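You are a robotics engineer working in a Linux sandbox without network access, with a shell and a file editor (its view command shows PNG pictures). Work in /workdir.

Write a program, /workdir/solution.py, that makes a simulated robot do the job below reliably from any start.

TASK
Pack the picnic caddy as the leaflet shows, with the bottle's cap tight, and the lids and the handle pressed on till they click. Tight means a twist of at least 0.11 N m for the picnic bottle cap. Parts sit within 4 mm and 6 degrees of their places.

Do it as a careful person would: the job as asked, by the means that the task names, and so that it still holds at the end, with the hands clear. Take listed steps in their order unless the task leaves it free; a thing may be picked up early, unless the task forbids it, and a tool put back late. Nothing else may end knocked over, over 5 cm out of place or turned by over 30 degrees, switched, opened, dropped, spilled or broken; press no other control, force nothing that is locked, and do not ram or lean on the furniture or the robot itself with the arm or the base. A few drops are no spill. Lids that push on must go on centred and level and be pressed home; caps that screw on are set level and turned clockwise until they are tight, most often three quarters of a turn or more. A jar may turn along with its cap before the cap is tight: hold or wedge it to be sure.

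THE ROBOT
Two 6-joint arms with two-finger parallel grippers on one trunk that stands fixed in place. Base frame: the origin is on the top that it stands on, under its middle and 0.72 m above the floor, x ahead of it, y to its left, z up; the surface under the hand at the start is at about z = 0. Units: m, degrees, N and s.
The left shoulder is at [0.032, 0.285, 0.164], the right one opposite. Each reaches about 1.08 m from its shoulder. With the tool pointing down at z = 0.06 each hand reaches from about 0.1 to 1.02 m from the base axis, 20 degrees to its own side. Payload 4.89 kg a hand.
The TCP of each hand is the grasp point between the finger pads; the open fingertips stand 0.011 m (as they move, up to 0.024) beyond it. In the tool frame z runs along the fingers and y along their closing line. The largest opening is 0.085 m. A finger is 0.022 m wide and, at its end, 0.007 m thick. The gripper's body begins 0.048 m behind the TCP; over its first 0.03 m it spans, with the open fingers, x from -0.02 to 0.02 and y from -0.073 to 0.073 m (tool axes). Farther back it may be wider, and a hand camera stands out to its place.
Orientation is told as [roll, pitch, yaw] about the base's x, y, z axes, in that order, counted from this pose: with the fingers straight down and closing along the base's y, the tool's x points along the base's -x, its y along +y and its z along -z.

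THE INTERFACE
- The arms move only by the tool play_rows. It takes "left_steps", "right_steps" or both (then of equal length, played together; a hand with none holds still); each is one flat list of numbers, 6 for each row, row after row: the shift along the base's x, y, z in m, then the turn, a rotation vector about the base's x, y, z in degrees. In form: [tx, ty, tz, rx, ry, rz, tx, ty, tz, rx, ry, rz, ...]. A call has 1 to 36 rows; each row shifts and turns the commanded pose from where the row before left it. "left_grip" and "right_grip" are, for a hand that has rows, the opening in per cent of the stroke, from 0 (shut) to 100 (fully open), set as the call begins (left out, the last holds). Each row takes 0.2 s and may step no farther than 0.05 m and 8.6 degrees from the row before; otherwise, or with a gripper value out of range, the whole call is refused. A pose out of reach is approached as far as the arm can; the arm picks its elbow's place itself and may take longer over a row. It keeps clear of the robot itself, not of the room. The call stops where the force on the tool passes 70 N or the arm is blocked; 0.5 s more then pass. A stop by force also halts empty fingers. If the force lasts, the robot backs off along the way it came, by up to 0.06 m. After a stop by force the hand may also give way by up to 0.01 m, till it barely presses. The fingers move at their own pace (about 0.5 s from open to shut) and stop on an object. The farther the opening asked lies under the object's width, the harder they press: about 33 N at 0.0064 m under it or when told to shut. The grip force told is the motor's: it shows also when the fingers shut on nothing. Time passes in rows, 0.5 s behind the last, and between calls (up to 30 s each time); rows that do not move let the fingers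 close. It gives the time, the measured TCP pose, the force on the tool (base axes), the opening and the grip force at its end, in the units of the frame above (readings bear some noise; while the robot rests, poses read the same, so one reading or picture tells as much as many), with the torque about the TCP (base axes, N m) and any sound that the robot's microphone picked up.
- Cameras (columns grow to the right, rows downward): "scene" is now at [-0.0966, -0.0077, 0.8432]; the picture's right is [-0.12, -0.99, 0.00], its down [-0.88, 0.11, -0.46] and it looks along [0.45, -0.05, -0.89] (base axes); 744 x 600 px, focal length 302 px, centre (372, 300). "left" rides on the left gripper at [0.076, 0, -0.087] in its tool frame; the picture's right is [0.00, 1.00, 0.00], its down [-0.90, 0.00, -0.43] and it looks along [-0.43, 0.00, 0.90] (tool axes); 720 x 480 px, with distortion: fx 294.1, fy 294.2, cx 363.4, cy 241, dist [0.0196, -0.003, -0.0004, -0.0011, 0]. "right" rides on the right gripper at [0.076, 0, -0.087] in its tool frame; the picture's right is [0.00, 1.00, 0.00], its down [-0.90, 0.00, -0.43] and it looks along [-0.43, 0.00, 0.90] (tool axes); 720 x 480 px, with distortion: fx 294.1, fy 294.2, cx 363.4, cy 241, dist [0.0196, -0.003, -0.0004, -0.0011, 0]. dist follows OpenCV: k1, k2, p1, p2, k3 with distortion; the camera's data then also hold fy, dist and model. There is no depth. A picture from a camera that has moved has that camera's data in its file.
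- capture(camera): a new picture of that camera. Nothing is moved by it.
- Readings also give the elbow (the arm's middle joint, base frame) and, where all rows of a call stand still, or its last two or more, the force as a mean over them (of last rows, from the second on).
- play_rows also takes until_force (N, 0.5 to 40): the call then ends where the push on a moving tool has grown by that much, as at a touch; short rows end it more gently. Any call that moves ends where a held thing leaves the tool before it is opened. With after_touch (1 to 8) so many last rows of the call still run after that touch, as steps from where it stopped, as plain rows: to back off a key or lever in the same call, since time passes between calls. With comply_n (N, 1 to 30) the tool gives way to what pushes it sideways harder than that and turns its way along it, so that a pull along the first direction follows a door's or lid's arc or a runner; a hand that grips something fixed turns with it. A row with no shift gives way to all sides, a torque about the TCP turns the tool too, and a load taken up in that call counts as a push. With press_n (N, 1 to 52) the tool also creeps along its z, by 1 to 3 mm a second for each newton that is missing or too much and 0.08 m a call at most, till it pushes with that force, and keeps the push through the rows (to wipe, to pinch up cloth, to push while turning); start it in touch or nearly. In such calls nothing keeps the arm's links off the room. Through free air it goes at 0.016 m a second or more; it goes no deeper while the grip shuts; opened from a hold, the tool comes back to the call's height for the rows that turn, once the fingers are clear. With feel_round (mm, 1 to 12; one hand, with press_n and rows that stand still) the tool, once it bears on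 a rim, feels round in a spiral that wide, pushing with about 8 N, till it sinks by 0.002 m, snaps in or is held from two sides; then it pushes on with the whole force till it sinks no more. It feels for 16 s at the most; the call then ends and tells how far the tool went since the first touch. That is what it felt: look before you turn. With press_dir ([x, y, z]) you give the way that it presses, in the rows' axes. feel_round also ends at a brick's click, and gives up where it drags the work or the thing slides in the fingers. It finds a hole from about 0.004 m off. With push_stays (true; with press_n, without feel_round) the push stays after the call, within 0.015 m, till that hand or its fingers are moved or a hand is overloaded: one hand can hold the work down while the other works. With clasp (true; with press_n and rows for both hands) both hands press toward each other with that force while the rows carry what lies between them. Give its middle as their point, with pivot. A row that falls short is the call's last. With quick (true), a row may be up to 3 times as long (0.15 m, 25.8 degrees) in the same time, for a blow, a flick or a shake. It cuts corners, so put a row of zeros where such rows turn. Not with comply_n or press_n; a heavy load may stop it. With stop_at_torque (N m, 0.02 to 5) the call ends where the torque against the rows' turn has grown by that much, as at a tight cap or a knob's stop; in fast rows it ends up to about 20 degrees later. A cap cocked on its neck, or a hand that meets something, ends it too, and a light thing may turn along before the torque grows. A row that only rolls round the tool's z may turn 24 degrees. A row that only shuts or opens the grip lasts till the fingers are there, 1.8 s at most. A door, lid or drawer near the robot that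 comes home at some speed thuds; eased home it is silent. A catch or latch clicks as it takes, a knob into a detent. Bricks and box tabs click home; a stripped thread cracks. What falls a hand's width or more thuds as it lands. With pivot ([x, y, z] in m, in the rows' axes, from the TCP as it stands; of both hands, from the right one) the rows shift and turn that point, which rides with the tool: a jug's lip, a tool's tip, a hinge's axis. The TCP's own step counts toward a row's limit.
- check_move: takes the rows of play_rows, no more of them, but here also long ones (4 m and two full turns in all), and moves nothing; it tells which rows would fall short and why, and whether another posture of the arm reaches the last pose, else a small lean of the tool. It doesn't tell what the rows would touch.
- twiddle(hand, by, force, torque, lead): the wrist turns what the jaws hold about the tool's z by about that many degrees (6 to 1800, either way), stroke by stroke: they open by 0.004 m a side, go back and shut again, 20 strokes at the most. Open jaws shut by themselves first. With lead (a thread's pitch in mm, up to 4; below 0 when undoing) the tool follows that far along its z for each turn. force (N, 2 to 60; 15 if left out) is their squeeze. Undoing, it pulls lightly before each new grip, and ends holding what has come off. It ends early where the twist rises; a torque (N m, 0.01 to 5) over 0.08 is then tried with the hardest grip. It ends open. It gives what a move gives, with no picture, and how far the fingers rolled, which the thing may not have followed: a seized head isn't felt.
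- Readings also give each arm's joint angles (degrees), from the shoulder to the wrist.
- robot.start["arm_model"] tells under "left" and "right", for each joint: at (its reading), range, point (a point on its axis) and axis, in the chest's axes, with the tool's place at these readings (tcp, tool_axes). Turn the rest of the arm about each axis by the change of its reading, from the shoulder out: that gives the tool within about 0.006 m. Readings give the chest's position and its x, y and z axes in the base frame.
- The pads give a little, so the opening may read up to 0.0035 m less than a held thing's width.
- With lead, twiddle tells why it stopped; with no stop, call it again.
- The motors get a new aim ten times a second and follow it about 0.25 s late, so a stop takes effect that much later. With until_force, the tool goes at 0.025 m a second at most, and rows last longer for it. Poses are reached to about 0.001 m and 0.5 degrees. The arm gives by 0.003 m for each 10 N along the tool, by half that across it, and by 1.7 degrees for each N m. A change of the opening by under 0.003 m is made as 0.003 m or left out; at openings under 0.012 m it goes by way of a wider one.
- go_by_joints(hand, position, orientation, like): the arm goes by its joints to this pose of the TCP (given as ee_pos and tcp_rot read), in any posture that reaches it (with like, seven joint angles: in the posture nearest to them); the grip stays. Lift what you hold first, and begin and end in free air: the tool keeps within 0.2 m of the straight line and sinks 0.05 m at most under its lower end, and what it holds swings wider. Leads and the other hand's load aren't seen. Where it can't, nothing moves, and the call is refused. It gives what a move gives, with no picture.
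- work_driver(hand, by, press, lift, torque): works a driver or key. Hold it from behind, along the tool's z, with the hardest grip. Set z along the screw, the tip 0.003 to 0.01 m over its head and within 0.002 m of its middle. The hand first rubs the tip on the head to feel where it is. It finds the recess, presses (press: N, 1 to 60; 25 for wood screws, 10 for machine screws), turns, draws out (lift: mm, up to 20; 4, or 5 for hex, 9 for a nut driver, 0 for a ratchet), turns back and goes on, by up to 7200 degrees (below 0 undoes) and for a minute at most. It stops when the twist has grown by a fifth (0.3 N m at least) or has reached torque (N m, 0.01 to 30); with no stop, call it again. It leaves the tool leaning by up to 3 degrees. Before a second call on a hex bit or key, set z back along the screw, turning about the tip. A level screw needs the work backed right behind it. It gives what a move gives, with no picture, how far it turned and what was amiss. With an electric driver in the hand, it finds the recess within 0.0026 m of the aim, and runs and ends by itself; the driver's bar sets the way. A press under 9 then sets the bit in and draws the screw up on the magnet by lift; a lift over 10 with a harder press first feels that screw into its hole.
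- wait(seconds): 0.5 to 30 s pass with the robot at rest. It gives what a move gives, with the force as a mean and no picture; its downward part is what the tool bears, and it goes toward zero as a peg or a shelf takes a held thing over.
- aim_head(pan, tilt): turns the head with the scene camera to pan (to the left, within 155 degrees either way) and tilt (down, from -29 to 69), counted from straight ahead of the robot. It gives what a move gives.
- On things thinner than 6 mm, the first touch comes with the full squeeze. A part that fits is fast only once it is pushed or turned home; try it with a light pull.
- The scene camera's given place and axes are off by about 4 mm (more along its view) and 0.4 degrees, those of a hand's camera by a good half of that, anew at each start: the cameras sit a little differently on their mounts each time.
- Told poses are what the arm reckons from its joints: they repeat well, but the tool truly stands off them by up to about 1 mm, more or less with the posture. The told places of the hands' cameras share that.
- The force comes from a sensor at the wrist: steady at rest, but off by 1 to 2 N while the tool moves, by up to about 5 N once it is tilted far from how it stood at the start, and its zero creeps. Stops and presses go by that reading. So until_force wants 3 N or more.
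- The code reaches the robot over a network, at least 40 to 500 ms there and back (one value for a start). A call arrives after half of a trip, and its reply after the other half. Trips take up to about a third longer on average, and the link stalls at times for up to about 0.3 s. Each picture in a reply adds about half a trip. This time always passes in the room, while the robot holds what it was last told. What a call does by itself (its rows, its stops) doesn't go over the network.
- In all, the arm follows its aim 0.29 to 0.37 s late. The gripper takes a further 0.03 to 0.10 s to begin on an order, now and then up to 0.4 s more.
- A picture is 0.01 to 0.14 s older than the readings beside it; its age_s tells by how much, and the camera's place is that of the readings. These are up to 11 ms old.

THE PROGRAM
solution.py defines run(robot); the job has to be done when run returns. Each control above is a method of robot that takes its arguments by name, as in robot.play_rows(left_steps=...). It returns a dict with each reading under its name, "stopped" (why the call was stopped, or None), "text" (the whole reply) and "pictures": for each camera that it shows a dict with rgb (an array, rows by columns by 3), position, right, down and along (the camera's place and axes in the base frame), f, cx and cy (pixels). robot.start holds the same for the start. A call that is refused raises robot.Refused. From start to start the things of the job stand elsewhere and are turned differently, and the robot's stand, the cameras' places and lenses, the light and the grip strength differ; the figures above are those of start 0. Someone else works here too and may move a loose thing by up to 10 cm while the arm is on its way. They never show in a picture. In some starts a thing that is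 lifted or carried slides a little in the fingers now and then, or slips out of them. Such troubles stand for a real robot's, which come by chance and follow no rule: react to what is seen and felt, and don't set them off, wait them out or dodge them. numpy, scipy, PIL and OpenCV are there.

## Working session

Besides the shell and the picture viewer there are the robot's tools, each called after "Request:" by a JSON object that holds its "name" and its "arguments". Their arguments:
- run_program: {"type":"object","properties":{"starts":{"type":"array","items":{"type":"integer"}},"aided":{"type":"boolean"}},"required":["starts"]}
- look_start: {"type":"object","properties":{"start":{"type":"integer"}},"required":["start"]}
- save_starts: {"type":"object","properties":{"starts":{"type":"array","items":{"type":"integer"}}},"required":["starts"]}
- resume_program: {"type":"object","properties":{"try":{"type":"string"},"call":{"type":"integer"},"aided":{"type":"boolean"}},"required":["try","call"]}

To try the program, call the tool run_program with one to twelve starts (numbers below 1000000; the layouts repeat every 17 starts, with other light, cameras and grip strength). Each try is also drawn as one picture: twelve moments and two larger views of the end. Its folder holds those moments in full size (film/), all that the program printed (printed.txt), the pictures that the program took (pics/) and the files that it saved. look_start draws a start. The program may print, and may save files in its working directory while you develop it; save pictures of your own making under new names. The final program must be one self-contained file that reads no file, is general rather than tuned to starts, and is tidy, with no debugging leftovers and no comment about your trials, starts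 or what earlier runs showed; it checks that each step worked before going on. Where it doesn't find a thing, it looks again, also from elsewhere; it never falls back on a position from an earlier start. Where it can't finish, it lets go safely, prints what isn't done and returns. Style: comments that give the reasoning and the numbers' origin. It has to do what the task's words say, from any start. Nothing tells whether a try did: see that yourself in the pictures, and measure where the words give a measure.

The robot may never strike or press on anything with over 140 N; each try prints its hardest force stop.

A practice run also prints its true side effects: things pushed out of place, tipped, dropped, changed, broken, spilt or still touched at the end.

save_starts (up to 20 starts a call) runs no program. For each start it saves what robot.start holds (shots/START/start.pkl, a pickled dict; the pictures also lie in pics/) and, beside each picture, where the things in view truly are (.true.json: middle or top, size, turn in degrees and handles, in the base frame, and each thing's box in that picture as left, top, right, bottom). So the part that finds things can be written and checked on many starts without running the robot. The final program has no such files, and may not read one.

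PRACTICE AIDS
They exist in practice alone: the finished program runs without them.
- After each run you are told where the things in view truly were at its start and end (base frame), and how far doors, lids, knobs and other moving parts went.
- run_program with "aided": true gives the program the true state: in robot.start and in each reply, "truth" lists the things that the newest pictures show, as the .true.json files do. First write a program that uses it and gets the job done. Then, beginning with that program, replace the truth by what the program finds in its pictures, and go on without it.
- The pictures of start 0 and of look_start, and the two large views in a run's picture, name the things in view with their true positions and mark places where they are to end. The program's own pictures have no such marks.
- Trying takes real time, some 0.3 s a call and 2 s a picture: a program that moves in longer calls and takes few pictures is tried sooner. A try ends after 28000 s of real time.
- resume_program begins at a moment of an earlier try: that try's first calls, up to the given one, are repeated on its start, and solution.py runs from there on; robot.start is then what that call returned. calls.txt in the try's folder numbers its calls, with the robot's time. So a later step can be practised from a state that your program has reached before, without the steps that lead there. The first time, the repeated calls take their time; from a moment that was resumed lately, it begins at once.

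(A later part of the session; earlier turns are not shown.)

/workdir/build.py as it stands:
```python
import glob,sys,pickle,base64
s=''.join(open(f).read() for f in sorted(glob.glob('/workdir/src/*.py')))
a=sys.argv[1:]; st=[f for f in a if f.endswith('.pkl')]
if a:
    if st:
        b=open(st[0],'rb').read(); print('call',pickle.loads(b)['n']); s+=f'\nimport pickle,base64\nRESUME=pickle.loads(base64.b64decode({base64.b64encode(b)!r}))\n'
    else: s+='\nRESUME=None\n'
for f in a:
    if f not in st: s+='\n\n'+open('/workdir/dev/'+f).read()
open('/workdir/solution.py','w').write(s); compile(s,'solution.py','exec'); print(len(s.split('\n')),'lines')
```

```bash
cd /workdir && cat src/60_find.py src/70_arms.py
```

```text
# ======================================================================================
# Finding things on the table
# ======================================================================================
TABLE = np.array([[-0.1, -0.9], [0.85, 0.9]])  # corners of what the arms can reach and see
RACK_FLOOR = 0.005  # flat parts stand so high in their racks


# A thing stands as it was laid out, has fallen over on the table, or lies on or against other things.
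STANDING, FALLEN, ASKEW = range(3)


def resting_poses(kind, manner):
    """The poses in which a thing may rest in this manner, with its middle over the origin."""
    thing = Thing(kind, np.eye(4))

    def on_table(tilt, roll):
        axes = rot_y(tilt) @ rot_z(roll)
        return frame(-(thing.skin @ axes[2]).min() * UP - thing.height / 2 * axes[:, 2] * [1, 1, 0], axes)

    faces = [90, -90] if kind == "spoon" else [-90]  # the others look the same with their back up
    if manner == STANDING:
        return [frame(RACK_FLOOR * UP * (kind in FLAT))]
    if manner == FALLEN:  # at the slope that brings its weight lowest; a beaker may also stand on its rim
        lying = [min((on_table(tilt, face) for tilt in np.arange(80, 100, 0.5)),
                     key=lambda pose: apply(pose, 0.42 * thing.height * UP)[2]) for face in faces]
        return [on_table(180, 0)] * (kind == "beaker") + lying
    tilts = np.arange(0, 91 if kind in ENDS_ALIKE else 121, 15)  # a short fall does not stand a thing on its head
    return [shifted(on_table(tilt, face), rise * UP) for tilt in tilts for face in faces
            for rise in np.arange(0, 0.08, 0.009)]  # up to the top of a packed tub


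def placed(rests, spots):
    """The poses at the spots (x, y, yaw, index of the resting pose)."""
    poses = np.tile(np.eye(4), (len(spots), 1, 1))
    poses[:, :3, :3] = Rotation.from_euler("z", spots[:, 2:3], degrees=True).as_matrix()
    poses[:, :2, 3] = spots[:, :2]
    return poses @ np.array(rests)[spots[:, 3].astype(int)]


def in_rack(part):
    return part.kind in FLAT and lean_of(part.pose) < 10 and part.pose[2, 3] < 2 * RACK_FLOOR


def rack_of(part):
    return Thing("rack", frame(part.pose[:3, 3] * [1, 1, 0], rot_z(yaw_of(part.pose))))


def settle(thing, views, things, reaches, askew=False):
    """Fits a thing that can only slide about, or has some play in its rack, or may lie anyhow."""
    if askew:
        pose, share, count = fit(thing, views, things, [6, 6, 6, 8, 8, 8], reaches, frame(thing.middle))
        if is_level(pose):  # then it stands on something flat, and is quite level
            pose[:3, :3] = Rotation.align_vectors(np.sign(pose[2, 2]) * UP, pose[:3, 2])[0].as_matrix() @ pose[:3, :3]
        return pose, share, count
    if in_rack(thing):
        # A single view is that of the hand about to take it, edge on: it tells nothing sideways.
        sideways = 6.0 if len(views) > 1 else 0.0
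        return fit(thing, views, things + [rack_of(thing)], [sideways, 4, 0, 1.5, sideways / 8, 3], reaches)
    turn = 0.0 if thing.is_round and is_level(thing.pose) else 6.0
    return fit(thing, views, things, [6, 6, 0, 0, 0, turn], reaches, frame(thing.middle))


def room_at(points, things, far=0.1):
    """How far each point is from the nearest of the things and of the robot's footings."""
    return np.min([thing.distance(points, far) for thing in things]
                  + [capsule_distance(points, *footing) for footing in FOOTINGS], axis=0)


def likely_middles(kind, middles, views, things):
    """Which of the points are free and have this kind's colour in most of the views that show them."""
    votes, seen = np.zeros(len(middles)), np.zeros(len(middles))
    for view in views:
        pixels, depths = view.project(middles)
        shows = view.shows(pixels, depths) & (depths < FAR)
        votes += shows * view.coloured(kind, pixels, 4)
        seen += shows
    return (room_at(middles, things) > 0.003) & (seen > 0) & (votes > 0.55 * seen)


def table_round(thing, views):
    """From 0 to 1, how surely the grey table is all round a thing. True finds have it on 80 % and
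    more of a ring round them; the room's own cream and grey lines, beyond the table, on 50 % at most."""
    ring = ring_edge(thing.middle * [1, 1, 0], thing.bound + 0.025, UP, 24)[:, 0]
    grey = seen = 3.0  # what is hidden may well be table
    for view in views:
        pixels, depths = view.project(ring)
        shows = view.shows(pixels, depths) & (depths < FAR)
        grey, seen = grey + (shows * view.coloured("table", pixels)).sum(), seen + shows.sum()
    return np.interp(grey / seen, (0.3, 0.7), (0, 1))


def candidates(kind, manner, views, things, region):
    """Where in the region a thing of this kind may rest, as (score, thing), from a coarse grid
    of spots, a finer one round the best of these and a fit at the best of those."""
    rests = resting_poses(kind, manner)
    models = [Thing(kind, rest) for rest in rests]
    step = np.clip(models[0].bound / 9, 0.007, 0.02)
    grid = np.stack(np.meshgrid(*(np.arange(low, high, step) for low, high in region.T)), -1).reshape(-1, 2)
    turning = manner != STANDING or not models[0].is_round
    extent = np.linalg.norm(apply(rests[-1], models[0].skin)[:, :2], axis=1).max()
    turn = min(np.degrees(step / extent), 20) if turning else 360.0
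    # Of a part that looks the same from behind, the side toward the robot is taken as its front.
    yaws = np.arange(-180, 180 if manner != STANDING or kind == "caddy" else 0, turn)
    spots = []
    for index, model in enumerate(models):
        middles = np.c_[grid, np.full(len(grid), model.middle[2])]
        likely = likely_middles(kind, middles, views, things)
        if manner == ASKEW:  # something has to hold it up
            likely &= np.any([thing.distance(middles) < model.bound for thing in things], axis=0)
        spots += [np.c_[grid[likely], np.tile([yaw, index], (likely.sum(), 1))] for yaw in yaws]
    spots = np.vstack(spots)
    if len(spots) == 0:
        return []
    blur = 3 if step < 0.012 else 6
    scores = np.concatenate([rough_scores(kind, placed(rests, batch), views, blur, 4)
                             for batch in np.array_split(spots, len(spots) // 50000 + 1)])
    around = np.array(list(itertools.product((-1, 0, 1), (-1, 0, 1), (-1, 0, 1) if turning else (0,), (0,))))
    spots = (spots[np.argsort(-scores)[:120], None] + around * [step, step, turn, 0] / 3).reshape(-1, 4)
    poses = placed(rests, spots)
    scores = rough_scores(kind, poses, views, blur // 2 + 1, 2)
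    found = []
    while len(found) < 5 and scores.max() > 0.15:
        best = scores.argmax()
        thing = Thing(kind, poses[best])
        thing.pose, share, count = settle(thing, views, things, (blur + 2, 3, 2, 1.5), manner == ASKEW)
        if kind in PALE and manner != ASKEW:
            share *= table_round(thing, views)
        found.append((share * count / (count + 70), thing))  # one view shows some 70 points, and may mislead
        apart = abs(poses - poses[best])
        scores[(apart[:, :3, 3].max(1) < 0.015) & (apart[:, :3, :3].max((1, 2)) < 0.5)] = 0
    return found


def overlap(first, second):
    points = np.vstack([apply(first.pose, first.skin), first.middle])
    return second.distance(points).min() < -0.003 or first.distance(second.middle[None]).min() < 0


# Things that can be taken for one another compete; the boldest come first and explain away
# edges that would mislead the search for the faint steel tubs.
RIVALS = [("caddy",), ("gift box",), ("leaflet",), ("bottle",), ("handle",), ("spoon",), ("fork",),
          ("beaker", "cap"), LIDS, TUBS]
# Things in good view score over 0.5 and half hidden ones over 0.3. Chance edges stay under 0.25,
# but the room's own cream and grey lines (door frame, skirting, tiles) come up to 0.42.
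LEAST_SCORE, SURE_SCORE = 0.28, 0.45


def search(wanted, views, things, manners, region=TABLE, eager=False):
    """Looks for things of the wanted kinds (a list, with repeats) and gives those it finds. The
    less usual manners of resting are only tried while there is no sure find. A pale
    thing has to be a sure find, unless the search is eager."""
    wanted, found = list(wanted), []
    for kinds in RIVALS:
        offers = []
        for manner, kind in itertools.product(manners, kinds):
            sure = sum(score > SURE_SCORE and thing.kind == kind for _, score, thing in offers)
            if wanted.count(kind) > sure and (manner == STANDING or kind in PARTS):
                # The known things are blanked out, but for the caddy where something may lie on it.
                known = [thing for thing in things + found if manner != ASKEW or thing.kind != "caddy"]
                spots = candidates(kind, manner, [view.without(known) for view in views], things + found, region)
                # Free to lie anyhow, a model fits a little better by that alone.
                offers += [(score * (0.85 if manner == ASKEW else 1), score, thing) for score, thing in spots]
        least = SURE_SCORE if kinds[0] in PALE and not eager else LEAST_SCORE
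        for _, score, thing in sorted(offers, key=lambda offer: -offer[0]):
            hollow = ("caddy", "rack") if thing.kind in FLAT else ("caddy",)
            solid = [other for other in things + found if other.kind not in hollow]
            if score > least and thing.kind in wanted and not any(overlap(thing, other) for other in solid):
                wanted.remove(thing.kind)
                found.append(thing)
    return found


# ======================================================================================
# Driving the robot
# ======================================================================================
class Setback(Exception):
    """Something went otherwise than planned; the step is begun afresh from what is then seen."""

    weight = 1


class Impasse(Setback):
    """Every way has been tried, so one more round is the most that may help."""

    weight = 4


def steps_between(poses):
    """The rows that lead from each pose to the next."""
    turns = Rotation.from_matrix(poses[1:, :3, :3] @ poses[:-1, :3, :3].transpose(0, 2, 1))
    return np.c_[np.diff(poses[:, :3, 3], axis=0), turns.as_rotvec(degrees=True)]


class Arms:
    """The robot's controls in terms of poses and paths, with its latest readings."""

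    def __init__(self, robot):
        self.robot, self.readings = robot, robot.start
        self.cameras = {hand: Camera(robot.start["pictures"][hand], self.tool(hand)) for hand in HANDS}
        self.sunk = {}  # after a push: how much deeper than the tool its commanded pose lies
        self.clicks = 0  # how many have been heard

    def call(self, control, **arguments):
        try:
            self.readings = getattr(self.robot, control)(**arguments)
        except self.robot.Refused as refusal:
            raise Setback(f"the robot refused a move: {refusal}") from refusal
        self.clicks += any(sound in str(self.readings.get("heard")) for sound in ("snap", "click"))
        return self.readings

    def joints(self, hand):
        return np.delete(self.readings[hand + "_joint angles"], 2)  # the third reading is a dummy

    def tool(self, hand):
        turn = Rotation.from_euler("xyz", self.readings[hand + "_tcp_rot"], degrees=True)
        return frame(self.readings[hand + "_ee_pos"], turn.as_matrix() @ TOOL_DOWN)

    def opening(self, hand):
        return self.readings[hand + "_grip_width"]

    def capsules(self, hand):
        """The rest of the robot, as it now stands in this hand's way."""
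        return POST + arm_capsules(OTHER[hand], self.joints(OTHER[hand]))

    def rows(self, hand, rows, opening=None, **options):
        """Plays rows of steps and tells why they were stopped, if they were."""
        if opening is not None:
            options[hand + "_grip"] = float(np.clip(100 * opening / STROKE, 0, 100))
        reply = self.call("play_rows", **{hand + "_steps": np.ravel(rows).tolist()}, **options)
        return reply["stopped"] or next((words for words in ("out of reach", "leant on something")
                                         if words in reply["text"]), None)

    def through(self, hand, poses, opening=None, **options):
        """Takes the tool through the poses, one a row, and lets it come to rest."""
        for batch in np.array_split(poses, np.arange(35, len(poses), 35)):
            start = shifted(self.tool(hand), -self.sunk.pop(hand, 0) * UP)
            stopped = self.rows(hand, steps_between(np.array([start, *batch, batch[-1]])), opening, **options)
            if stopped:
                return stopped
        return None

    def straight(self, hand, goal, step=0.012, opening=None, **options):
        """Takes the tool to the goal in a straight line, in steps of at most that length."""
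        start = self.tool(hand)
        shift, turn = goal[:3, 3] - start[:3, 3], Rotation.from_matrix(goal[:3, :3] @ start[:3, :3].T)
        count = int(max(np.linalg.norm(shift) / step, np.degrees(turn.magnitude()) / 3)) + 1
        poses = [frame(start[:3, 3] + share * shift, (turn ** share).as_matrix() @ start[:3, :3])
                 for share in np.arange(1, count + 1) / count]
        return self.through(hand, poses, opening, **options)

    def allows(self, hand, *paths):
        """Whether the robot, which keeps its own distance from itself, would follow these paths
        of joint angles one after the other."""
        picked = [path[np.linspace(-1, len(path) - 1, 36 // len(paths) + 1).astype(int)[1:]] for path in paths]
        poses = np.array([self.tool(hand), *arm_chain(hand, np.vstack(picked))[0]])
        try:
            reply = self.robot.check_move(**{hand + "_steps": steps_between(poses).ravel().tolist()})
        except self.robot.Refused:
            return False
        return "fall short" not in reply["text"]

    def follow(self, sweep, path):
        """Plays a path of joint angles: at 0.2 m/s in the open, and down to a third of that where
        room is tight, because the arm lags behind its rows and so cuts corners."""
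        if abs(path[-1] - path[0]).max() < 0.5:
            return
        poses = arm_chain(sweep.hand, path)[0]
        shifts, turns = np.linalg.norm(steps_between(poses).reshape(-1, 2, 3), axis=2).T
        rows = np.max([shifts / 0.04, turns / 7, abs(np.diff(path, axis=0)).max(1) / 9], axis=0)
        tight = 1 - sweep.slack(path).min(1).clip(0) / sweep.AMPLE
        clock = np.r_[0, np.cumsum(rows * (1 + tight[1:] + tight[:-1]))]
        middles = np.arange(np.ceil(clock[-1]) + 2) + 0.5
        ticks = np.cumsum(np.minimum(np.minimum(middles, middles[::-1]) / 2, 1))  # eased over two rows at each end
        ticks *= clock[-1] / ticks[-1]
        joints = np.stack([np.interp(ticks, clock, angles) for angles in path.T], 1)
        stopped = self.through(sweep.hand, arm_chain(sweep.hand, joints)[0])
        if stopped:
            raise Setback(f"the {sweep.hand} arm was stopped on its way: {stopped}")

    def set_opening(self, hand, opening):
        self.rows(hand, np.zeros((2, 6)), opening)

    def press(self, hand, force, rows, **options):
        """Plays rows while pushing straight down. Arm and pads give by 0.4 mm a newton."""
        stopped = self.rows(hand, rows, press_n=force, press_dir=[0, 0, -1], **options)
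        self.sunk[hand] = 0 if stopped else 0.0004 * force  # a stop sets the command to where the tool is
        return stopped

    def look(self, hand):
        picture = self.robot.capture(camera=hand)["pictures"][hand]
        own = arm_capsules(hand, self.joints(hand))[:4]
        return View(self.cameras[hand], picture, self.tool(hand), self.opening(hand), self.capsules(hand) + own)
```

```bash
cd /workdir && cat src/80_table.py
```

```text
# ======================================================================================
# Keeping track of what is on the table
# ======================================================================================
TALL = ["caddy", "gift box", "leaflet", "bottle", "handle", "spoon", "fork"]
NEEDED = ["caddy"] + PARTS
LEAST_SHARE = 0.25  # of an outline, so much lies on edges where the thing truly is, and far less elsewhere
LOOKOUT = 0.37  # a hand so high clears the leaflet, the tallest thing, by 0.09 m


class Table:
    """Where the things are, as far as the cameras have shown, and how to get about among them."""

    def __init__(self, arms):
        self.arms = arms
        self.ground = None  # once surveyed: the outline within which there is table for sure
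        self.loose = []  # whatever stands by itself
        self.packed = {}  # part: its pose in the caddy's frame
        self.fast = set()  # the packed parts that are screwed tight or clicked home
        self.fixtures = []  # racks and the wall
        self.lost = []  # things that are not where they were, each with the seat it was bound for
        self.unsure = set()  # kinds that have fallen, and may now be upside down
        self.hold = None  # the part in a hand, if any
        self.tried = []  # the plans tried for the step at hand; after a setback others are preferred

    @property
    def things(self):
        return self.loose + (list(self.packed) if self.caddy else []) + self.fixtures

    @property
    def caddy(self):
        return next((thing for thing in self.loose if thing.kind == "caddy"), None)

    def packed_of(self, kind):
        return next((part for part in self.packed if part.kind == kind), None)

    def move_caddy(self, pose):
        self.caddy.pose = pose
        for part, seat in self.packed.items():
            part.pose = pose @ seat

    def put(self, part, pose):
        """Notes that the part is in the caddy, at this pose."""
        self.loose = [thing for thing in self.loose if thing is not part]
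        part.pose, self.packed[part] = pose, np.linalg.inv(self.caddy.pose) @ pose
        self.unsure.discard(part.kind)

    def missing(self, kinds):
        """Those of the kinds, with their repeats, that are not accounted for."""
        known = collections.Counter(thing.kind for thing in [*self.loose, *self.packed])
        return list((collections.Counter(kinds) - known).elements())

    def sweep(self, hand):
        """The judge of this hand's postures, with the part that it may hold."""
        load = self.hold.part if self.hold and self.hold.hand == hand else None
        skin = None if load is None else apply(self.hold.within, load.skin)
        things = [thing for thing in self.things if thing is not load]
        things += [Thing("shroud", thing.pose) for thing, _ in self.lost if thing.kind == "caddy"]
        return Sweep(hand, things, self.arms.capsules(hand), self.arms.opening(hand), skin)

    def go(self, hand, joints, *onward):
        """Moves the arm to these joint angles if there is a free way, and tells whether it did.
        The robot must also be willing to go on from there to any onward ones."""
        sweep = self.sweep(hand)
        if not np.isfinite(sweep.strain([joints])[0]):
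            return False
        path = sweep.route(self.arms.joints(hand), joints, DETOURS)
        if path is None or not self.arms.allows(hand, np.vstack([path, *onward])):
            return False
        try:
            self.arms.follow(sweep, path)
        finally:
            if self.hold:
                self.hold.track()
        return True

    def park(self, hand):
        """Folds the arm up out of the way, turned outward if there is room for its shoulder."""
        turn, roll = self.arms.joints(hand)[[0, 5]]
        return any(self.go(hand, posture(to, PARK_REACH, PARK_HEIGHT, roll))
                   for to in (min(turn, -20), min(turn, 0), turn))

    def look(self, hand):
        """A view to search in; a part in a hand is blanked out, since it will move on."""
        return self.arms.look(hand).without([self.hold.part] if self.hold else [])

    def look_round(self, hand, turn, reach, rolls):
        """Views from the lookout height, with the wrist rolled to each of these angles."""
        if abs(self.arms.joints(hand)[5] - rolls[-1]) < abs(self.arms.joints(hand)[5] - rolls[0]):
            rolls = rolls[::-1]
        return [self.look(hand) for roll in rolls if self.go(hand, posture(turn, reach, LOOKOUT, roll))]

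    def look_over(self, hand, spot, heights):
        """Views of a spot from above, from as many sides as there are heights."""
        base = (ARM_BASE * MIRROR[hand])[:2]
        away = spot[:2] - base
        spot = base + unit(away) * np.clip(np.linalg.norm(away), 0.3, 0.72)
        rolls = np.linspace(-120, 120, len(heights)) * (1 if self.arms.joints(hand)[5] < 0 else -1)
        views = []
        for height, roll in zip(heights, rolls):
            for z in (height, LOOKOUT, LOOKOUT + 0.07):  # higher where something is in the way
                joints, reachable = solve_joints(hand, frame([*spot, z], TOOL_DOWN))
                if reachable[0] and self.go(hand, np.r_[joints[0, :5], roll]):
                    views.append(self.look(hand))
                    break
        return views

    def take_in(self, kinds, views, manners=(STANDING, FALLEN), region=TABLE, eager=False):
        """Adds what the views show of the missing things of these kinds. The gift box is always
        looked for, since its green would pass for other things."""
        wanted = self.missing({"gift box": 1, **collections.Counter(kinds)})
        for thing in search(wanted, views, self.things, manners, region, eager):
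            self.loose.append(thing)
            if thing.kind == "caddy":
                self.move_caddy(thing.pose)
            elif in_rack(thing):
                rack = next((rack for rack in self.fixtures if abs(rack.pose - thing.pose)[:2, 3].max() < 0.012), None)
                if rack:  # it has fallen back into a slot that was measured from many more sides
                    thing.pose = shifted(rack.pose, RACK_FLOOR * UP)
                else:
                    self.fixtures.append(rack_of(thing))
            elif thing.kind in ENDS_ALIKE and not is_level(thing.pose):
                self.unsure.add(thing.kind)

    def lose(self, thing, reason, seat=None):
        """Gives up a thing's place; the search for it will begin where it was last. One that
        was on its way to a seat has fallen."""
        self.lost.append((thing, seat))
        self.packed.pop(thing, None)
        self.loose = [other for other in self.loose if other is not thing]
        if seat and thing.kind in ENDS_ALIKE:
            self.unsure.add(thing.kind)
        return Setback(f"the {thing.kind} {reason}")

    def see_loose(self, view, part):
        """Corrects a loose part's pose from a close view. A wide search can take one edge of a
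        rim for the other, so a narrow one competes with it. In a wide slot a part leans either way."""
        others = [thing for thing in self.things if thing is not part]
        starts = [part.pose @ nudge(np.array([0, 0, 0, lean, 0, 0])) for lean in ([0, -6, 6] if in_rack(part) else [0])]
        pose, share, _ = max((settle(Thing(part.kind, start), [view], others, reaches) for start in starts
                              for reaches in ((10, 6, 3, 2, 1.5), (3, 2, 1.5))), key=lambda found: found[1])
        # In a slot nobody can push it about, and edge on it hardly shows; the fingers will tell.
        if share < LEAST_SHARE and not in_rack(part):
            raise self.lose(part, "is not where it was")
        if share > LEAST_SHARE / 2:
            part.pose = pose

    def see_packed(self, views, part):
        """Corrects a packed part's pose from close views, and tells whether they show it."""
        doubt = [1.5, 1.5, 0.3, 0.2, 0.2, 0] if part.is_round else [0.3, 0.3, 0.3, 1.5, 0.3, 1]
        pose, share, count = fit(part, views, self.things, doubt, (5, 3, 2, 1.5))
        # Steel mirrors the caddy: little of its outline shows, and the middle of its well is the better guess.
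        if share > LEAST_SHARE and count > 40 and part.kind not in TUBS:
            self.put(part, pose)
        return share > LEAST_SHARE / 2 and count > 20

    def see_caddy(self, view):
        """Corrects the caddy's pose from a close view, if that shows enough of it: the camera of a
        hand that leans far may look past it. Half a well's rim has 16 points."""
        pose, share, count = fit(self.caddy, [view], self.things, [3, 3, 0.5, 0, 0, 1.5], (8, 5, 3, 2, 1.5))
        if share < 0.4 and count > 30:
            raise self.lose(self.caddy, "is not where it was")
        if share >= 0.4 and count > 12:
            self.move_caddy(pose)

    def fell_home(self, kind, seat, views):
        """Notes a part that has fallen straight into its seat. Sunk in, it mostly escapes the search."""
        found = [thing for thing in self.loose if thing.kind == kind and seat.holds(thing)]
        if found or kind in self.missing(PARTS):
            part = found[0] if found else Thing(kind, seat.pose)
            if found or self.see_packed(views, part):
                self.put(part, seat.pose)

    def check_neighbours(self, spot, views):
        """What fell or was pushed may have moved the parts round it; those are given up too."""
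        for part in list(self.loose):
            if part.kind in PARTS and not in_rack(part) and np.linalg.norm((part.middle - spot)[:2]) < 0.16:
                _, share, count = settle(part, views, self.things, (3, 2, 1.5))
                if count > 60 and share < 0.8 * LEAST_SHARE:
                    self.lose(part, "has been pushed")

    def find(self, kinds):
        """Looks for what is lost, first round where it was last, and then for whatever else of
        these kinds is missing."""
        views = []
        while self.lost:
            thing, seat = self.lost[0]
            region = thing.middle[:2] + np.array([[-0.2], [0.2]])
            manners = (STANDING, FALLEN, ASKEW) if thing.kind in PARTS else (STANDING,)
            hands = sorted(HANDS, key=lambda hand: np.linalg.norm(self.arms.tool(hand)[:3, 3] - thing.middle))
            for hand in hands:
                if thing.kind in self.missing(NEEDED):
                    views += self.look_over(hand, thing.middle, (0.25, 0.3, 0.25))
                    if len(self.lost) == 1:
                        self.check_neighbours(thing.middle, views)
                    # What has fallen is sure to be near, so at the last a half hidden find will do.
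                    self.take_in(NEEDED, views, manners, region, eager=bool(seat) and hand == hands[-1])
                    if seat and seat.final and self.caddy:
                        self.fell_home(thing.kind, seat, views)
            self.lost.pop(0)
        self.look_further(kinds, views)
        if self.missing(kinds):
            raise Impasse("cannot find the " + ", the ".join(self.missing(kinds)))

    def first_survey(self):
        """Finds the tall things, learns how each camera sits, then finds all the rest."""
        for hand in HANDS:
            tool = self.arms.tool(hand)
            self.arms.straight(hand, shifted(tool, max(LOOKOUT - tool[2, 3], 0) * UP), 0.03, STROKE)
        # A swinging shoulder would knock the bottle or the cutlery over, so the arms keep their
        # first joint still until it is known where those stand.
        views = []
        for hand in HANDS:
            own = self.look_round(hand, self.arms.joints(hand)[0], 0.36, (-150, -50, 50, 150))
            if own:
                place_camera_by_fingers(own)
            views += own
        self.take_in(TALL, views)
        views += self.look_further(["caddy", "leaflet", "bottle", "spoon", "fork"], views)
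        if self.caddy is None:
            raise Setback("the caddy is nowhere to be seen")
        for hand in sorted(HANDS, key=lambda hand: -self.arms.joints(hand)[0]):
            close = self.look_over(hand, self.caddy.middle, (0.14, 0.28, 0.2))
            own = [view for view in views if view.camera is self.arms.cameras[hand]] + close
            self.caddy.pose = fit(self.caddy, own, self.things, [3, 3, 0, 0, 0, 1], (8, 5, 3, 2, 1.5, 1.5),
                                  calibrate=True)[0]
            views += close + self.look_round(hand, 0, 0.36, (-130, 0, 130))
        self.loose, self.fixtures = [], []
        self.take_in(TALL + PARTS[1:4] + PARTS[6:12], views)
        self.look_further(["gift box", "leaflet"] + NEEDED, views)
        # The table reaches at least as far as its things and the robot's footings; the wall and the
        # next bench lie beyond.
        points = np.vstack([apply(thing.pose, thing.skin) for thing in self.things] + [ends for ends, _ in FOOTINGS])
        self.fixtures += [Thing("wall", frame([points[:, 0].max() + 0.02, 0, 0])),
                          Thing("next bench", frame([0.3, min(points[:, 1].min(), ARM_BASE[1] - 0.15) - 0.4, 0]))]
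        self.ground = cv2.convexHull(points[:, :2].astype(np.float32))

    def look_further(self, kinds, views=()):
        """Looks from one place after another, those first that swing a shoulder least, until
        nothing of these kinds is missing. Gives the new views."""
        stations = [(hand, turn, reach) for hand in HANDS
                    for turn, reach in ((0, 0.36), (35, 0.4), (-35, 0.4), (10, 0.62), (-75, 0.36))]
        new = []
        while stations and self.missing(kinds):
            hand, turn, reach = min(stations, key=lambda at: abs(at[1] - self.arms.joints(at[0])[0]) + abs(at[1]) / 2)
            stations.remove((hand, turn, reach))
            more = self.look_round(hand, turn, reach, (-150, -50, 50, 150))
            if more:
                new += more
                self.take_in(kinds, [*views, *new])
        if self.missing(kinds):
            self.take_in(kinds, [*views, *new], eager=True)
        return new
```

```bash
cd /workdir && cat src/85_handle.py
```

```text
# ======================================================================================
# Taking a part and setting it down
# ======================================================================================
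class Seat:
    """A place for a part: its pose in the frame of its host, or of the table if that is None, and
    how deep it goes in or on. The final one is where the leaflet shows it."""

    def __init__(self, host, local, depth=0.025, final=False):
        self.host, self.local, self.depth, self.final = host, local, depth, final
        self.rise = depth + 0.055  # from so high the camera sees half of the mouth past the part

    @property
    def pose(self):
        return self.host.pose @ self.local if self.host else self.local

    def holds(self, part):
        return lean_of(part.pose) < 5 and np.linalg.norm((part.pose - self.pose)[:3, 3]) < 0.004


class Hold:
    """A part in a hand, on its way to a seat."""

    def __init__(self, table, plan, seat):
        self.table, self.arms, self.seat = table, table.arms, seat
        self.hand, self.part, self.grip = plan.hand, plan.part, plan.grip
        self.within = np.linalg.inv(self.arms.tool(self.hand)) @ self.part.pose
        self.taken = self.within  # how it sat when it was taken, or after it last slid
        self.width, self.origin = self.arms.opening(self.hand), Seat(None, self.part.pose)

    def track(self):
        """Lets the part's model follow the tool; the fingers tell whether it is still there."""
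        self.part.pose = self.arms.tool(self.hand) @ self.within
        if self.arms.opening(self.hand) < self.width - 0.003:
            self.table.hold = None
            raise self.table.lose(self.part, "has slipped out of the fingers", self.seat)

    def move(self, pose, step, **options):
        """Takes the part straight to this pose; a round one keeps its turn about its own axis."""
        if self.part.is_round:
            tilt = Rotation.align_vectors(pose[:3, 2], self.part.pose[:3, 2])[0]
            pose = frame(pose[:3, 3], tilt.as_matrix() @ self.part.pose[:3, :3])
        stopped = self.arms.straight(self.hand, pose @ np.linalg.inv(self.within), step, **options)
        self.track()
        return stopped

    def lower(self, spot, depth):
        """Lowers the part's foot toward a spot that lies so deep behind a rim, and tells whether it bore.
        Friction leaves the wrist half a degree off, which is up to 2 mm at a long part's foot.
        So on the way to the rim the foot is set right again and again, by shifts alone."""
        for height in (depth + 0.008, depth + 0.005, depth + 0.002):
            if self.move(frame(spot + height * UP, self.part.pose[:3, :3]), 0.002, until_force=4):
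                return True
        return bool(self.move(shifted(self.part.pose, -(depth + 0.01) * UP), 0.002, until_force=4))

    def inspect(self, view):
        """Measures how the part sits in the fingers. Mostly that is as it was taken, within the
        doubts of that moment; a wider search is believed only where it fits clearly better."""
        tool = self.arms.tool(self.hand)
        pads = tool @ frame((tip_reach(self.width) - 0.008) * UP)
        self.part.pose = tool @ self.taken
        near = [2.0, 1.0, 0.3, 0.1, 0.2, 0] if self.part.is_round else [2.0, 1.0, 0.3, 1.5, 1.0, 0.3]
        if not is_level(self.origin.pose):  # the way it lay was less well known than that it stood
            near = np.maximum(near, [0, 0, 1.5, 0.5, 1.5, 0.5])
        pose, share, _ = fit(self.part, [view], self.table.things, near, (6, 4, 2, 1.5), pads)
        if self.part.is_round:  # a flat part is seen edge on, which does not tell how far it has slid
            wide = np.maximum(near, [4, 0, 4, 0, 5, 0])
            slid, slid_share, _ = fit(self.part, [view], self.table.things, wide, (14, 9, 6, 4, 2, 1.5), pads)
            if slid_share > share + 0.2:
                pose = slid
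                self.taken = np.linalg.inv(tool) @ pose
        self.part.pose, self.within = pose, np.linalg.inv(tool) @ pose

    def carry(self, seat):
        """Carries the part to over its seat, with the wrist turned to where there is most room."""
        spins = np.arange(0, 360, 10) if self.part.is_round else [0]
        tools = np.array([seat.pose @ frame(axes=rot_z(spin)) @ np.linalg.inv(self.within) for spin in spins])
        others = [thing for thing in self.table.things if thing is not self.part]
        strain = pose_strain(self.hand, others, self.arms.capsules(self.hand), tools,
                             [(0.004, self.grip.release), (seat.rise, self.grip.width)])  # pads may skim the table
        over = solve_joints(self.hand, [shifted(tool, seat.rise * UP) for tool in tools])[0]
        home = solve_joints(self.hand, tools)[0]
        costs = smoothed(strain) + abs(over - self.arms.joints(self.hand)).max(1) / 900
        if not any(self.table.go(self.hand, over[i], home[i]) for i in np.argsort(costs)[:12] if np.isfinite(costs[i])):
            raise Setback(f"there is no way to carry the {self.part.kind} to its place")

    def aim(self, seat):
        """Brings the part square over its seat. Both are measured by the same camera, so that what
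        it and the arm are off by drops out: the part from high up, where nothing hides its foot,
        and the caddy until two looks in a row agree."""
        view = self.arms.look(self.hand)
        self.inspect(view)
        self.table.see_caddy(view)
        if seat.host is not self.table.caddy:
            self.table.see_packed([view], seat.host)
        for _ in range(4):
            before = seat.pose
            self.move(shifted(before, (seat.depth + 0.015) * UP), 0.006, until_force=8)
            self.table.see_caddy(self.arms.look(self.hand))
            if np.linalg.norm((seat.pose - before)[:2, 3]) < 0.0015:
                return
        raise Setback("the caddy does not keep still")

    def is_over(self, seat):
        return abs(self.part.pose - seat.pose)[:2].max() < 0.02

    def short(self, seat):
        """How far the part is from being home, if it has not slid in the fingers."""
        return (self.part.pose - seat.pose)[2, 3]

    def insert(self, seat):
        """Puts the part into its seat: twice by sight, then by trying a spiral of spots round
        that, about as far apart as the part has play. Sliding about would only drag the work."""
        pitch = 0.0008 if self.part.is_round else 0.00055
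        for index in (0, *range(15)):
            if index:
                self.lift(0.012)
            else:
                self.lift(seat.rise - self.short(seat))
                self.aim(seat)
            aside = rot_z(137.5 * index) @ [pitch * np.sqrt(index), 0, 0]  # the golden angle spreads them evenly
            self.lower(seat.pose[:3, 3] + aside, seat.depth)
            if 0.003 < self.short(seat) < seat.depth - 0.006:  # stuck; drawn out, it could take its host along
                self.move(shifted(self.part.pose, -seat.depth * UP), 0.002, until_force=12)
            if self.short(seat) < 0.4 * seat.depth:
                return
            if self.short(seat) < seat.depth - 0.006 and not self.part.is_round:
                # It may be home and have slid a long way in the fingers. A touch beside the slot will tell.
                self.lift(seat.rise - self.short(seat))
                self.lower(apply(seat.pose, [0, 0.005, 0]), seat.depth)
            if self.short(seat) > seat.depth - 0.006:
                # Its foot stands on the rim, which tells how far it has slid in the fingers.
                slide = frame(self.arms.tool(self.hand)[2, :3] * (seat.depth - self.short(seat)))
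                self.taken, self.within = slide @ self.taken, slide @ self.within
                self.track()
        raise Setback(f"the {self.part.kind} does not go into its place")

    def lift(self, height):
        if height > 0.005:
            self.move(shifted(self.part.pose, height * UP), 0.008)

    def let_go(self):
        self.arms.set_opening(self.hand, self.grip.release)
        self.table.hold = None
        if self.grip.by_edges:  # straight up, fingers beside a stem would catch its head
            self.arms.straight(self.hand, self.arms.tool(self.hand) @ frame(-0.025 * UP), 0.008)
        self.arms.straight(self.hand, shifted(self.arms.tool(self.hand), HOVER * UP))

    def set_down(self, seat):
        """Leaves the part in a seat that is not its final one."""
        self.seat = seat
        if not self.is_over(seat):
            self.carry(seat)
        if seat.host:
            self.insert(seat)
        else:
            self.move(shifted(seat.pose, (seat.depth + 0.015) * UP), 0.006, until_force=8)
            if not self.lower(seat.pose[:3, 3], seat.depth):
                raise Setback(f"there is nothing under the {self.part.kind} to set it on")
        self.part.pose = frame([*self.part.pose[:2, 3], seat.pose[2, 3]], seat.pose[:3, :3])
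        self.let_go()


def come_over(table, plans, rise):
    """Carries out the best of the plans that has paths as far as just over its part, and gives it
    with the tool's pose at the part set right by what the camera shows from there."""
    arms = table.arms
    for plan in sorted(plans, key=lambda plan: plan.cost + 0.4 * sum(map(plan.is_like, table.tried)))[:24]:
        part, hand = plan.part, plan.hand
        if find_paths(plan, table.things, {side: arms.joints(side) for side in HANDS}, rise):
            arms.follow(table.sweep(OTHER[hand]), plan.park)
            arms.set_opening(hand, STROKE)
            if arms.allows(hand, np.vstack([plan.approach, plan.onward[0]]), plan.onward):
                break
    else:
        return None
    table.tried.append(plan)
    arms.follow(table.sweep(hand), plan.approach)
    tool_on_part = np.linalg.inv(part.pose) @ plan.pick
    for look in range(5):  # two looks in a row have to agree, since someone may be moving the part
        before, view = part.middle, arms.look(hand)
        if part in table.packed:
            table.see_caddy(view)
            table.see_packed([view], part)
        else:
            table.see_loose(view, part)
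        plan.pick = part.pose @ tool_on_part
        if look and np.linalg.norm(part.middle - before) < 0.0015:
            return plan
        arms.straight(hand, shifted(plan.pick, (HOVER - 0.015) * UP), 0.008)
    raise Setback(f"the {part.kind} does not keep still")


def close_on(table, plan):
    """Goes down from over the part and grips it; if that fails, goes up again."""
    arms, hand, grip = table.arms, plan.hand, plan.grip
    stopped = arms.straight(hand, plan.pick, 0.005, grip.approach, until_force=6)
    if stopped and (arms.tool(hand) - plan.pick)[2, 3] > 0.002:  # less than that is a touch of the table
        fault = "is not as it seemed: the fingers met something"
    else:
        if grip.by_edges and not stopped:  # fingertips that do not skim the table ride over a thin part
            arms.straight(hand, shifted(plan.pick, -0.004 * UP), 0.0007, until_force=3)
        arms.set_opening(hand, max(grip.width - 0.008, 0))  # 6.4 mm under the width gives the full squeeze
        if -0.0035 < arms.opening(hand) - grip.width < 0.002:
            return
        fault = "was not between the fingers"
        arms.set_opening(hand, grip.approach)
    arms.straight(hand, shifted(plan.pick, HOVER * UP))
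    raise table.lose(plan.part, fault)


def take(table, parts, seat, choices=None):
    """Takes whichever of the parts is easiest to bring to the seat, and tells whether any could be."""
    plans = [plan for part in parts for plan in transfer_plans(table.things, part, seat.pose, seat.rise, choices)]
    plan = come_over(table, plans, seat.rise)
    if plan is not None:
        close_on(table, plan)
        table.hold = Hold(table, plan, seat)
        table.hold.lift(HOVER)
    return plan is not None


def reach(table, part, most_lean=45):
    """Brings a hand over a part that is to stay where it is, as plumb as there is room for."""
    choices = [grip for grip in GRIPS[part.kind] if abs(grip.lean) <= most_lean and not grip.by_edges]
    return come_over(table, transfer_plans(table.things, part, part.pose, HOVER, choices), HOVER)


def touch_top(arms, hand, part):
    """Lowers the shut fingertips onto the middle of a part, and tells whether they met its top."""
    axes = arms.tool(hand)[:3, :3]
    touch = frame(apply(part.pose, part.height * UP) - tip_reach(0) * axes[:, 2], axes)
    arms.straight(hand, shifted(touch, 0.025 * UP), 0.008, 0.0)
    return bool(arms.straight(hand, shifted(touch, -0.006 * UP), 0.002, until_force=4))


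def feel_which_way_up(table, part):
    """A tub is open at its top and a lid or cap is shut there; if the fingertips find it
    otherwise, the part stands on its head."""
    turned_over = frame(part.height * UP, rot_y(180))
    if lean_of(part.pose) > 90:
        part.pose = part.pose @ turned_over
    plan = reach(table, part, 0)
    if plan is not None:
        if touch_top(table.arms, plan.hand, part) == (part.kind in TUBS):
            part.pose = part.pose @ turned_over
        table.arms.straight(plan.hand, shifted(plan.pick, HOVER * UP))
        table.unsure.remove(part.kind)


def free_spots(things, ground, count):
    """Spots on the ground that both hands reach, with the most room round them."""
    grid = np.stack(np.meshgrid(np.arange(0.2, 0.61, 0.02), np.arange(-0.3, 0.51, 0.02), 0.02), -1).reshape(-1, 3)
    inside = np.array([cv2.pointPolygonTest(ground, spot[:2], True) for spot in grid])
    # Close to its own footing an arm is clumsy, and close to the table's edge a part could roll off.
    room = np.min([room_at(grid, things, 0.3), room_at(grid, []) / 2, inside], axis=0)
    spots = []
    for _ in range(count):
        spots.append(grid[room.argmax(), :2])
        room[np.linalg.norm(grid[:, :2] - spots[-1], axis=1) < 0.13] = -1
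    return spots


def stopovers(table, part, seat):
    """Yields places where a part can be left for a fresh grip that leads on to its seat, each with
    the grips to take it there: upright ones, then ones on its side. Cutlery does not stand on the
    table, but the handle's slot holds it."""
    others = [thing for thing in table.things if thing is not part]
    spots = free_spots(others, table.ground, 5)

    def on_table(rests, yaws):
        poses = placed(rests, np.array([[*spot, yaw, index] for spot in spots for yaw in yaws
                                        for index in range(len(rests))]))
        return [Seat(None, pose) for pose in poses
                if all(thing.distance(apply(pose, part.skin)).min() > 0.02 for thing in others)]

    def leads_to(stop, goals):
        return any(transfer_plans(others, Thing(part.kind, stop.pose), goal.pose, goal.rise) for goal in goals)

    def within_reach(stops, choices):
        return (stop for stop in stops if transfer_plans(others, part, stop.pose, stop.rise, choices))

    if part.is_round:
        upright = on_table([np.eye(4)], [0])
    else:
        upright = [Seat(table.caddy, frame(WELL_FLOOR * UP, rot_z(turn)), CADDY_TOP - WELL_FLOOR)
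                   for turn in (0, 180) if part.kind != "handle"]
    upright = [stop for stop in upright if leads_to(stop, [seat])]
    yield from ((stop, None) for stop in within_reach(upright, None))
    picks = sorted(transfer_plans(others, part, part.pose, HOVER, any_grips(part)), key=lambda plan: plan.cost)
    choices = list(dict.fromkeys(plan.grip for plan in picks))[:6]
    goals = upright[:2] + [seat] * (part.kind not in table.unsure)
    lying = on_table([rest for rest in resting_poses(part.kind, FALLEN) if not is_level(rest)], np.arange(0, 360, 45))
    if choices:
        yield from ((stop, choices) for stop in within_reach(lying, choices) if leads_to(stop, goals))


def fetch(table, kind, seat):
    """Takes a part of this kind with a grip that will do for its seat. One that lies badly is
    first set down elsewhere, as often as it takes to turn it the right way up."""
    for _ in range(5):
        parts = [part for part in table.loose if part.kind == kind]
        part = min(parts, key=lambda part: lean_of(part.pose))
        if kind in table.unsure and is_level(part.pose):
            feel_which_way_up(table, part)
        if kind not in table.unsure and take(table, parts, seat):
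            return
        stops = itertools.islice(stopovers(table, part, seat), 10)  # where ten have no path, none has
        stop = next((stop for stop, choices in stops if take(table, [part], stop, choices)), None)
        if stop is None:
            break
        table.hold.set_down(stop)
    raise Impasse(f"there is no way to take the {kind}")
```

```bash
cd /workdir && cat dev/drop2.py && cat dev/hook.py && cat sm && ls runs | tail -20 && cp solution.py /tmp/final_clean.py
```

```text
# dev only: lets parts fall as early as the chance slips do; a step that cannot be done is skipped
DROPS=None
_carry=Hold.carry; _follow=Arms.follow; _lift=Hold.lift; _fetch=fetch
def rng():
    global DROPS,RNG
    if DROPS is None:
        RNG=np.random.default_rng(); ks=['spoon','fork']+[str(k) for k in RNG.choice(PARTS,6,replace=False)]
        DROPS={k:(0 if RNG.random()<0.45 else RNG.uniform(0.05,0.6)) for k in ks}; log('DROPS',DROPS)
    return RNG
def let_fall(self,poses):
    a=self.arms; h=self.hand; log('DROP',self.part.kind); a.through(h,poses,self.grip.width+0.005); a.set_opening(h,max(self.grip.width-0.008,0)); SPY.wait(seconds=2.0)
    SPY.capture(camera=h); log('    true',[(t['kind'],t['centre'],t['yaw'],t['tilt']) for t in SPY.truth if t['kind']==self.part.kind])
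def lift(self,height):
    rng()
    if DROPS.get(self.part.kind)!=0: return _lift(self,height)
    del DROPS[self.part.kind]; _lift(self,RNG.uniform(0.03,0.055)); let_fall(self,[shifted(self.arms.tool(self.hand),z*UP) for z in (0.008,0.016)]); self.track()
def carry(self,seat):
    if self.part.kind not in DROPS: return _carry(self,seat)
    f=DROPS.pop(self.part.kind)
    def follow(a,sweep,path):
        Arms.follow=_follow; k=max(int(len(path)*f),2); _follow(a,sweep,path[:k]); let_fall(self,arm_chain(self.hand,path[k:k+4])[0])
    Arms.follow=follow
    try: _carry(self,seat)
    finally: Arms.follow=_follow
def fetch(table,kind,seat):
    try: _fetch(table,kind,seat)
    except Setback as e:
        if 'no way to take' in str(e): dump_state(table,'_'+kind.replace(' ','')); [(PARTS.remove(k),NEEDED.remove(k)) for k in {kind,kind.replace('tub','lid')}]; log('SETBACK SKIPPED',kind)
        raise
Hold.carry=carry; Hold.lift=lift
import pickle,time,re,os
KIND={'picnic caddy':'caddy','small picnic tub':'small tub','medium picnic tub':'medium tub','large picnic tub':'large tub','picnic bottle':'bottle','picnic beaker':'beaker','picnic fork':'fork','picnic spoon':'spoon','small tub lid':'small lid','medium tub lid':'medium lid','large tub lid':'large lid','picnic bottle cap':'cap','caddy handle':'handle','leaflet':'leaflet','picnic gift box':'gift box'}
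np.set_printoptions(precision=2,suppress=True,linewidth=200)
LOG=open('log.txt','w'); SHOTS=[]; T0=time.time()
def log(*a): print(*a,file=LOG,flush=True)
class Spy:
    def __init__(s,r): s.r=r; s.start=r.start; s.Refused=r.Refused; s.n=RESUME['n'] if RESUME else 0; s.last=r.start; s.truth=[]; s.tag=''
    def __getattr__(s,name):
        def f(**a):
            s.n+=1; r=getattr(s.r,name)(**a)
            if name=='capture':
                c=a['camera']; p=dict(r['pictures'][c]); p['rgb']=cv2.imencode('.png',p['rgb'])[1]
                s.truth=[dict(t,kind=KIND.get(t['name'])) for t in r.get('truth') or []]
                SHOTS.append(dict(cam=c,tag=s.tag,pic=p,state={k:v for k,v in s.last.items() if k not in('pictures','text','truth','arm_model')},truth=s.truth,n=s.n))
                log(f'#{s.n} capture {c} shot{len(SHOTS)-1}')
            elif name!='check_move':
                s.last=r; h=a.get('hand') or ('left' if 'left_steps' in a else 'right')
                o={k:(round(v,3) if isinstance(v,float) else v) for k,v in a.items() if 'steps' not in k and k!='hand'}
                extra={k:v for k,v in r.items() if k not in s.start and k not in('truth','taken') and 'mean' not in k and 'joints allow' not in k}
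                log(f"#{s.n} t={r['time_s']:.0f} {name[:5]} {h[0]} n={len(a.get(h+'_steps',[]))//6} {o or ''} p={np.array(r[h+'_ee_pos'])*1000} F={np.array(r[h+'_force'])} T={np.array(r[h+'_ft_torque'])} w={r[h+'_grip_width']*1000:.1f}/{r[h+'_finger_force']:.0f}",'STOP '+r['stopped'][:60] if r['stopped'] else '',{k:v for k,v in extra.items() if 'stopped' not in k} or '',np.array(r[h+'_mean force']) if h+'_mean force' in r and 'press_n' in a else '')
                for l in r['text'].split('\n'):
                    if not re.match(r'(time_s|left_|right_|chest|head pan|truth|\w+ joints allow)',l) and l.strip() and len(l)<400 and not l.startswith('stopped') and l.split(':')[0] not in extra: log('     |',l)
            return r
        return f
_fit=fit
def fit(thing,views,things,doubt,*a,**k):
    r=_fit(thing,views,things,doubt,*a,**k)
    if len(views)==1 or k.get('calibrate'):
        B=k.get('basis') if k.get('basis') is not None else (a[1] if len(a)>1 else thing.pose)
        m=apply(r[0],thing.height/2*UP); d=(m-thing.middle)@B[:3,:3]*1000
        rv=Rotation.from_matrix(r[0][:3,:3]@thing.pose[:3,:3].T).as_rotvec(degrees=True)@B[:3,:3]
        tr=[(m-np.array(t['centre']))*1000 for t in SPY.truth if t['kind']==thing.kind]
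        if r[2]: log(f'     fit {thing.kind} d={d} r={rv} share={r[1]:.2f} n={r[2]}',f'err={min(tr,key=np.linalg.norm).round(1)}' if tr else '')
        if len(views)==1: SHOTS[-1].setdefault('fits',[]).append(dict(kind=thing.kind,before=thing.pose,after=r[0],doubt=doubt,basis=B,share=r[1],n=r[2])); SHOTS[-1]['seat']=views[0].camera.seat; SHOTS[-1]['things']=[(t.kind,t.pose) for t in things]
    return r
_run=run
def run(robot):
    global SPY
    SPY=Spy(robot)
    if RESUME:
        SPY.start=SPY.last=dict(robot.wait(seconds=0.5),pictures={h:robot.capture(camera=h)['pictures'][h] for h in HANDS}); SPY.n+=3
    try: _run(SPY)
    finally:
        pickle.dump(dict(shots=SHOTS,truth=[]),open('data.pkl','wb')); print(f'calls {SPY.n} shots {len(SHOTS)} sim {SPY.last["time_s"]:.0f}s real {time.time()-T0:.0f}s')

def dump_state(table,k):
    if os.path.exists(f"state{k}.pkl"): k=f"{k}_{SPY.n}"
    pickle.dump(dict(loose=[(t.kind,t.pose) for t in table.loose],packed=[(t.kind,t.pose,s) for t,s in table.packed.items()],fixtures=[(t.kind,t.pose) for t in table.fixtures],ground=table.ground,
      seats={h:c.seat for h,c in table.arms.cameras.items()},greys={h:c.greys for h,c in table.arms.cameras.items()},n=SPY.n,k=k,fast=[t.kind for t in table.fast]),open(f'state{k}.pkl','wb'))
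_work=work
def work(table):
    R=RESUME
    if R:
        table.loose=[Thing(*t) for t in R['loose']]; table.fixtures=[Thing(*t) for t in R['fixtures']]; table.packed={Thing(k,p):s for k,p,s in R['packed']}
        for h,c in table.arms.cameras.items(): c.seat=R['seats'][h]; c.greys=R['greys'][h]
        table.ground=R['ground']; table.fast={t for t in table.packed if t.kind in R['fast']}
    _work(table)
def logged(f,words):
    def g(table,a):
        SPY.tag=getattr(a,'kind',a); log('==',words,'the',SPY.tag); dump_state(table,len(steps_left(table))); return f(table,a)
    return g
pack,tighten,press_home=logged(pack,'pack'),logged(tighten,'tighten'),logged(press_home,'press')
_print=print
def print(*a,**k):
    _print(*a,**k)
    if str(a[0]).startswith('Setback: '): log('SETBACK',a[0][9:-1])
_find_paths=find_paths
def find_paths(plan,*a):
    r=_find_paths(plan,*a)
    if r: log('   plan',plan.hand,'lean',plan.grip.lean,'cost',round(plan.cost,2))
    return r
_lower=Hold.lower; _set_down=Hold.set_down
def lower(self,spot,depth):
    r=_lower(self,spot,depth); log('   short',(self.part.pose[:3,3]-spot)*1000); return r
def set_down(self,seat):
    log('   stopover',seat.pose[:3,3]*1000,lean_of(seat.pose)); _set_down(self,seat)
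Hold.lower=lower; Hold.set_down=set_down
_press=Arms.press
def press(self,hand,force,rows,**k):
    a=clockwise_roll(self,hand); r=_press(self,hand,force,rows,**k)
    if k: log('   cap turned',clockwise_roll(self,hand)-a,'z',self.tool(hand)[2,3]*1000,r)
    return r
Arms.press=press
_search=search; _candidates=candidates; O=[]
def candidates(*a):
    r=_candidates(*a); O.extend(r); return r
def search(wanted,views,things,manners,region=TABLE,eager=False):
    O.clear(); t=time.time(); F=_search(wanted,views,things,manners,region,eager)
    log('   search',wanted,len(views),f'{time.time()-t:.0f}s',[(f.kind,(f.middle*1000).round(),round(lean_of(f.pose))) for f in F] if len(F)<4 else (len(F),'least',[(float(round(s,2)),t.kind) for s,t in sorted(O,key=lambda o:o[0]) if t in F][:3]))
    if ASKEW in manners: log('   offers',[(float(round(s,2)),t.kind,(t.middle*1000).round().tolist(),round(lean_of(t.pose))) for s,t in sorted(O,key=lambda o:-o[0])[:4]])
    return F
#!/bin/bash
# sm run : one line per step
for d in runs/$1*; do echo "-- $d"; sed 's/  */ /g; s/\[ /[/g; s/ \]/]/g; s/'"'"'//g' $d/log.txt | awk '
/^==/ {if(l) print l; l=$0; sub(/== (pack )?(the )?/,"",l); next}
/^ plan/ {l=l" <"substr($2,1,1)$4">"; next}
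/^ short/ {gsub(/[\[\]]/,""); l=l" z"int($4+($4>0?0.5:-0.5)); next}
/^ cap turned/ {l=l" "int($3)($NF=="None"?"":"!"); next}
/feel_round/ {l=l" FEEL"}
/heard: / {match($0,/heard: [a-z, ]*/); h=substr($0,RSTART+7,RLENGTH-7); f=""; if(match($0,/press_n: [0-9]*/)) f="@"substr($0,RSTART+9,RLENGTH-9); l=l" ("h f")"}
/leant on/ {l=l" LEANT"}
/left the tool/ {l=l" LEFT"}
/^DROP / {l=l" DROP"; next}
/^ stopover/ {l=l" =>"int($NF); next}
/^SETBACK/ {l=l" !!"substr($0,9,60)}
END {print l}' | paste -sd';' | fold -w 2000; done
031_start101
031_start87
031_start90
031_start96
031_start99
032_start1
032_start12
032_start4
032_start8
033_start12
034_start12
035_start10
035_start2
035_start6
035_start7
035_start9
036_start11
036_start13
036_start17
036_start5
```

```bash
cd /workdir && python build.py hook.py drop2.py && python -m py_compile solution.py
```

```text
2172 lines
```

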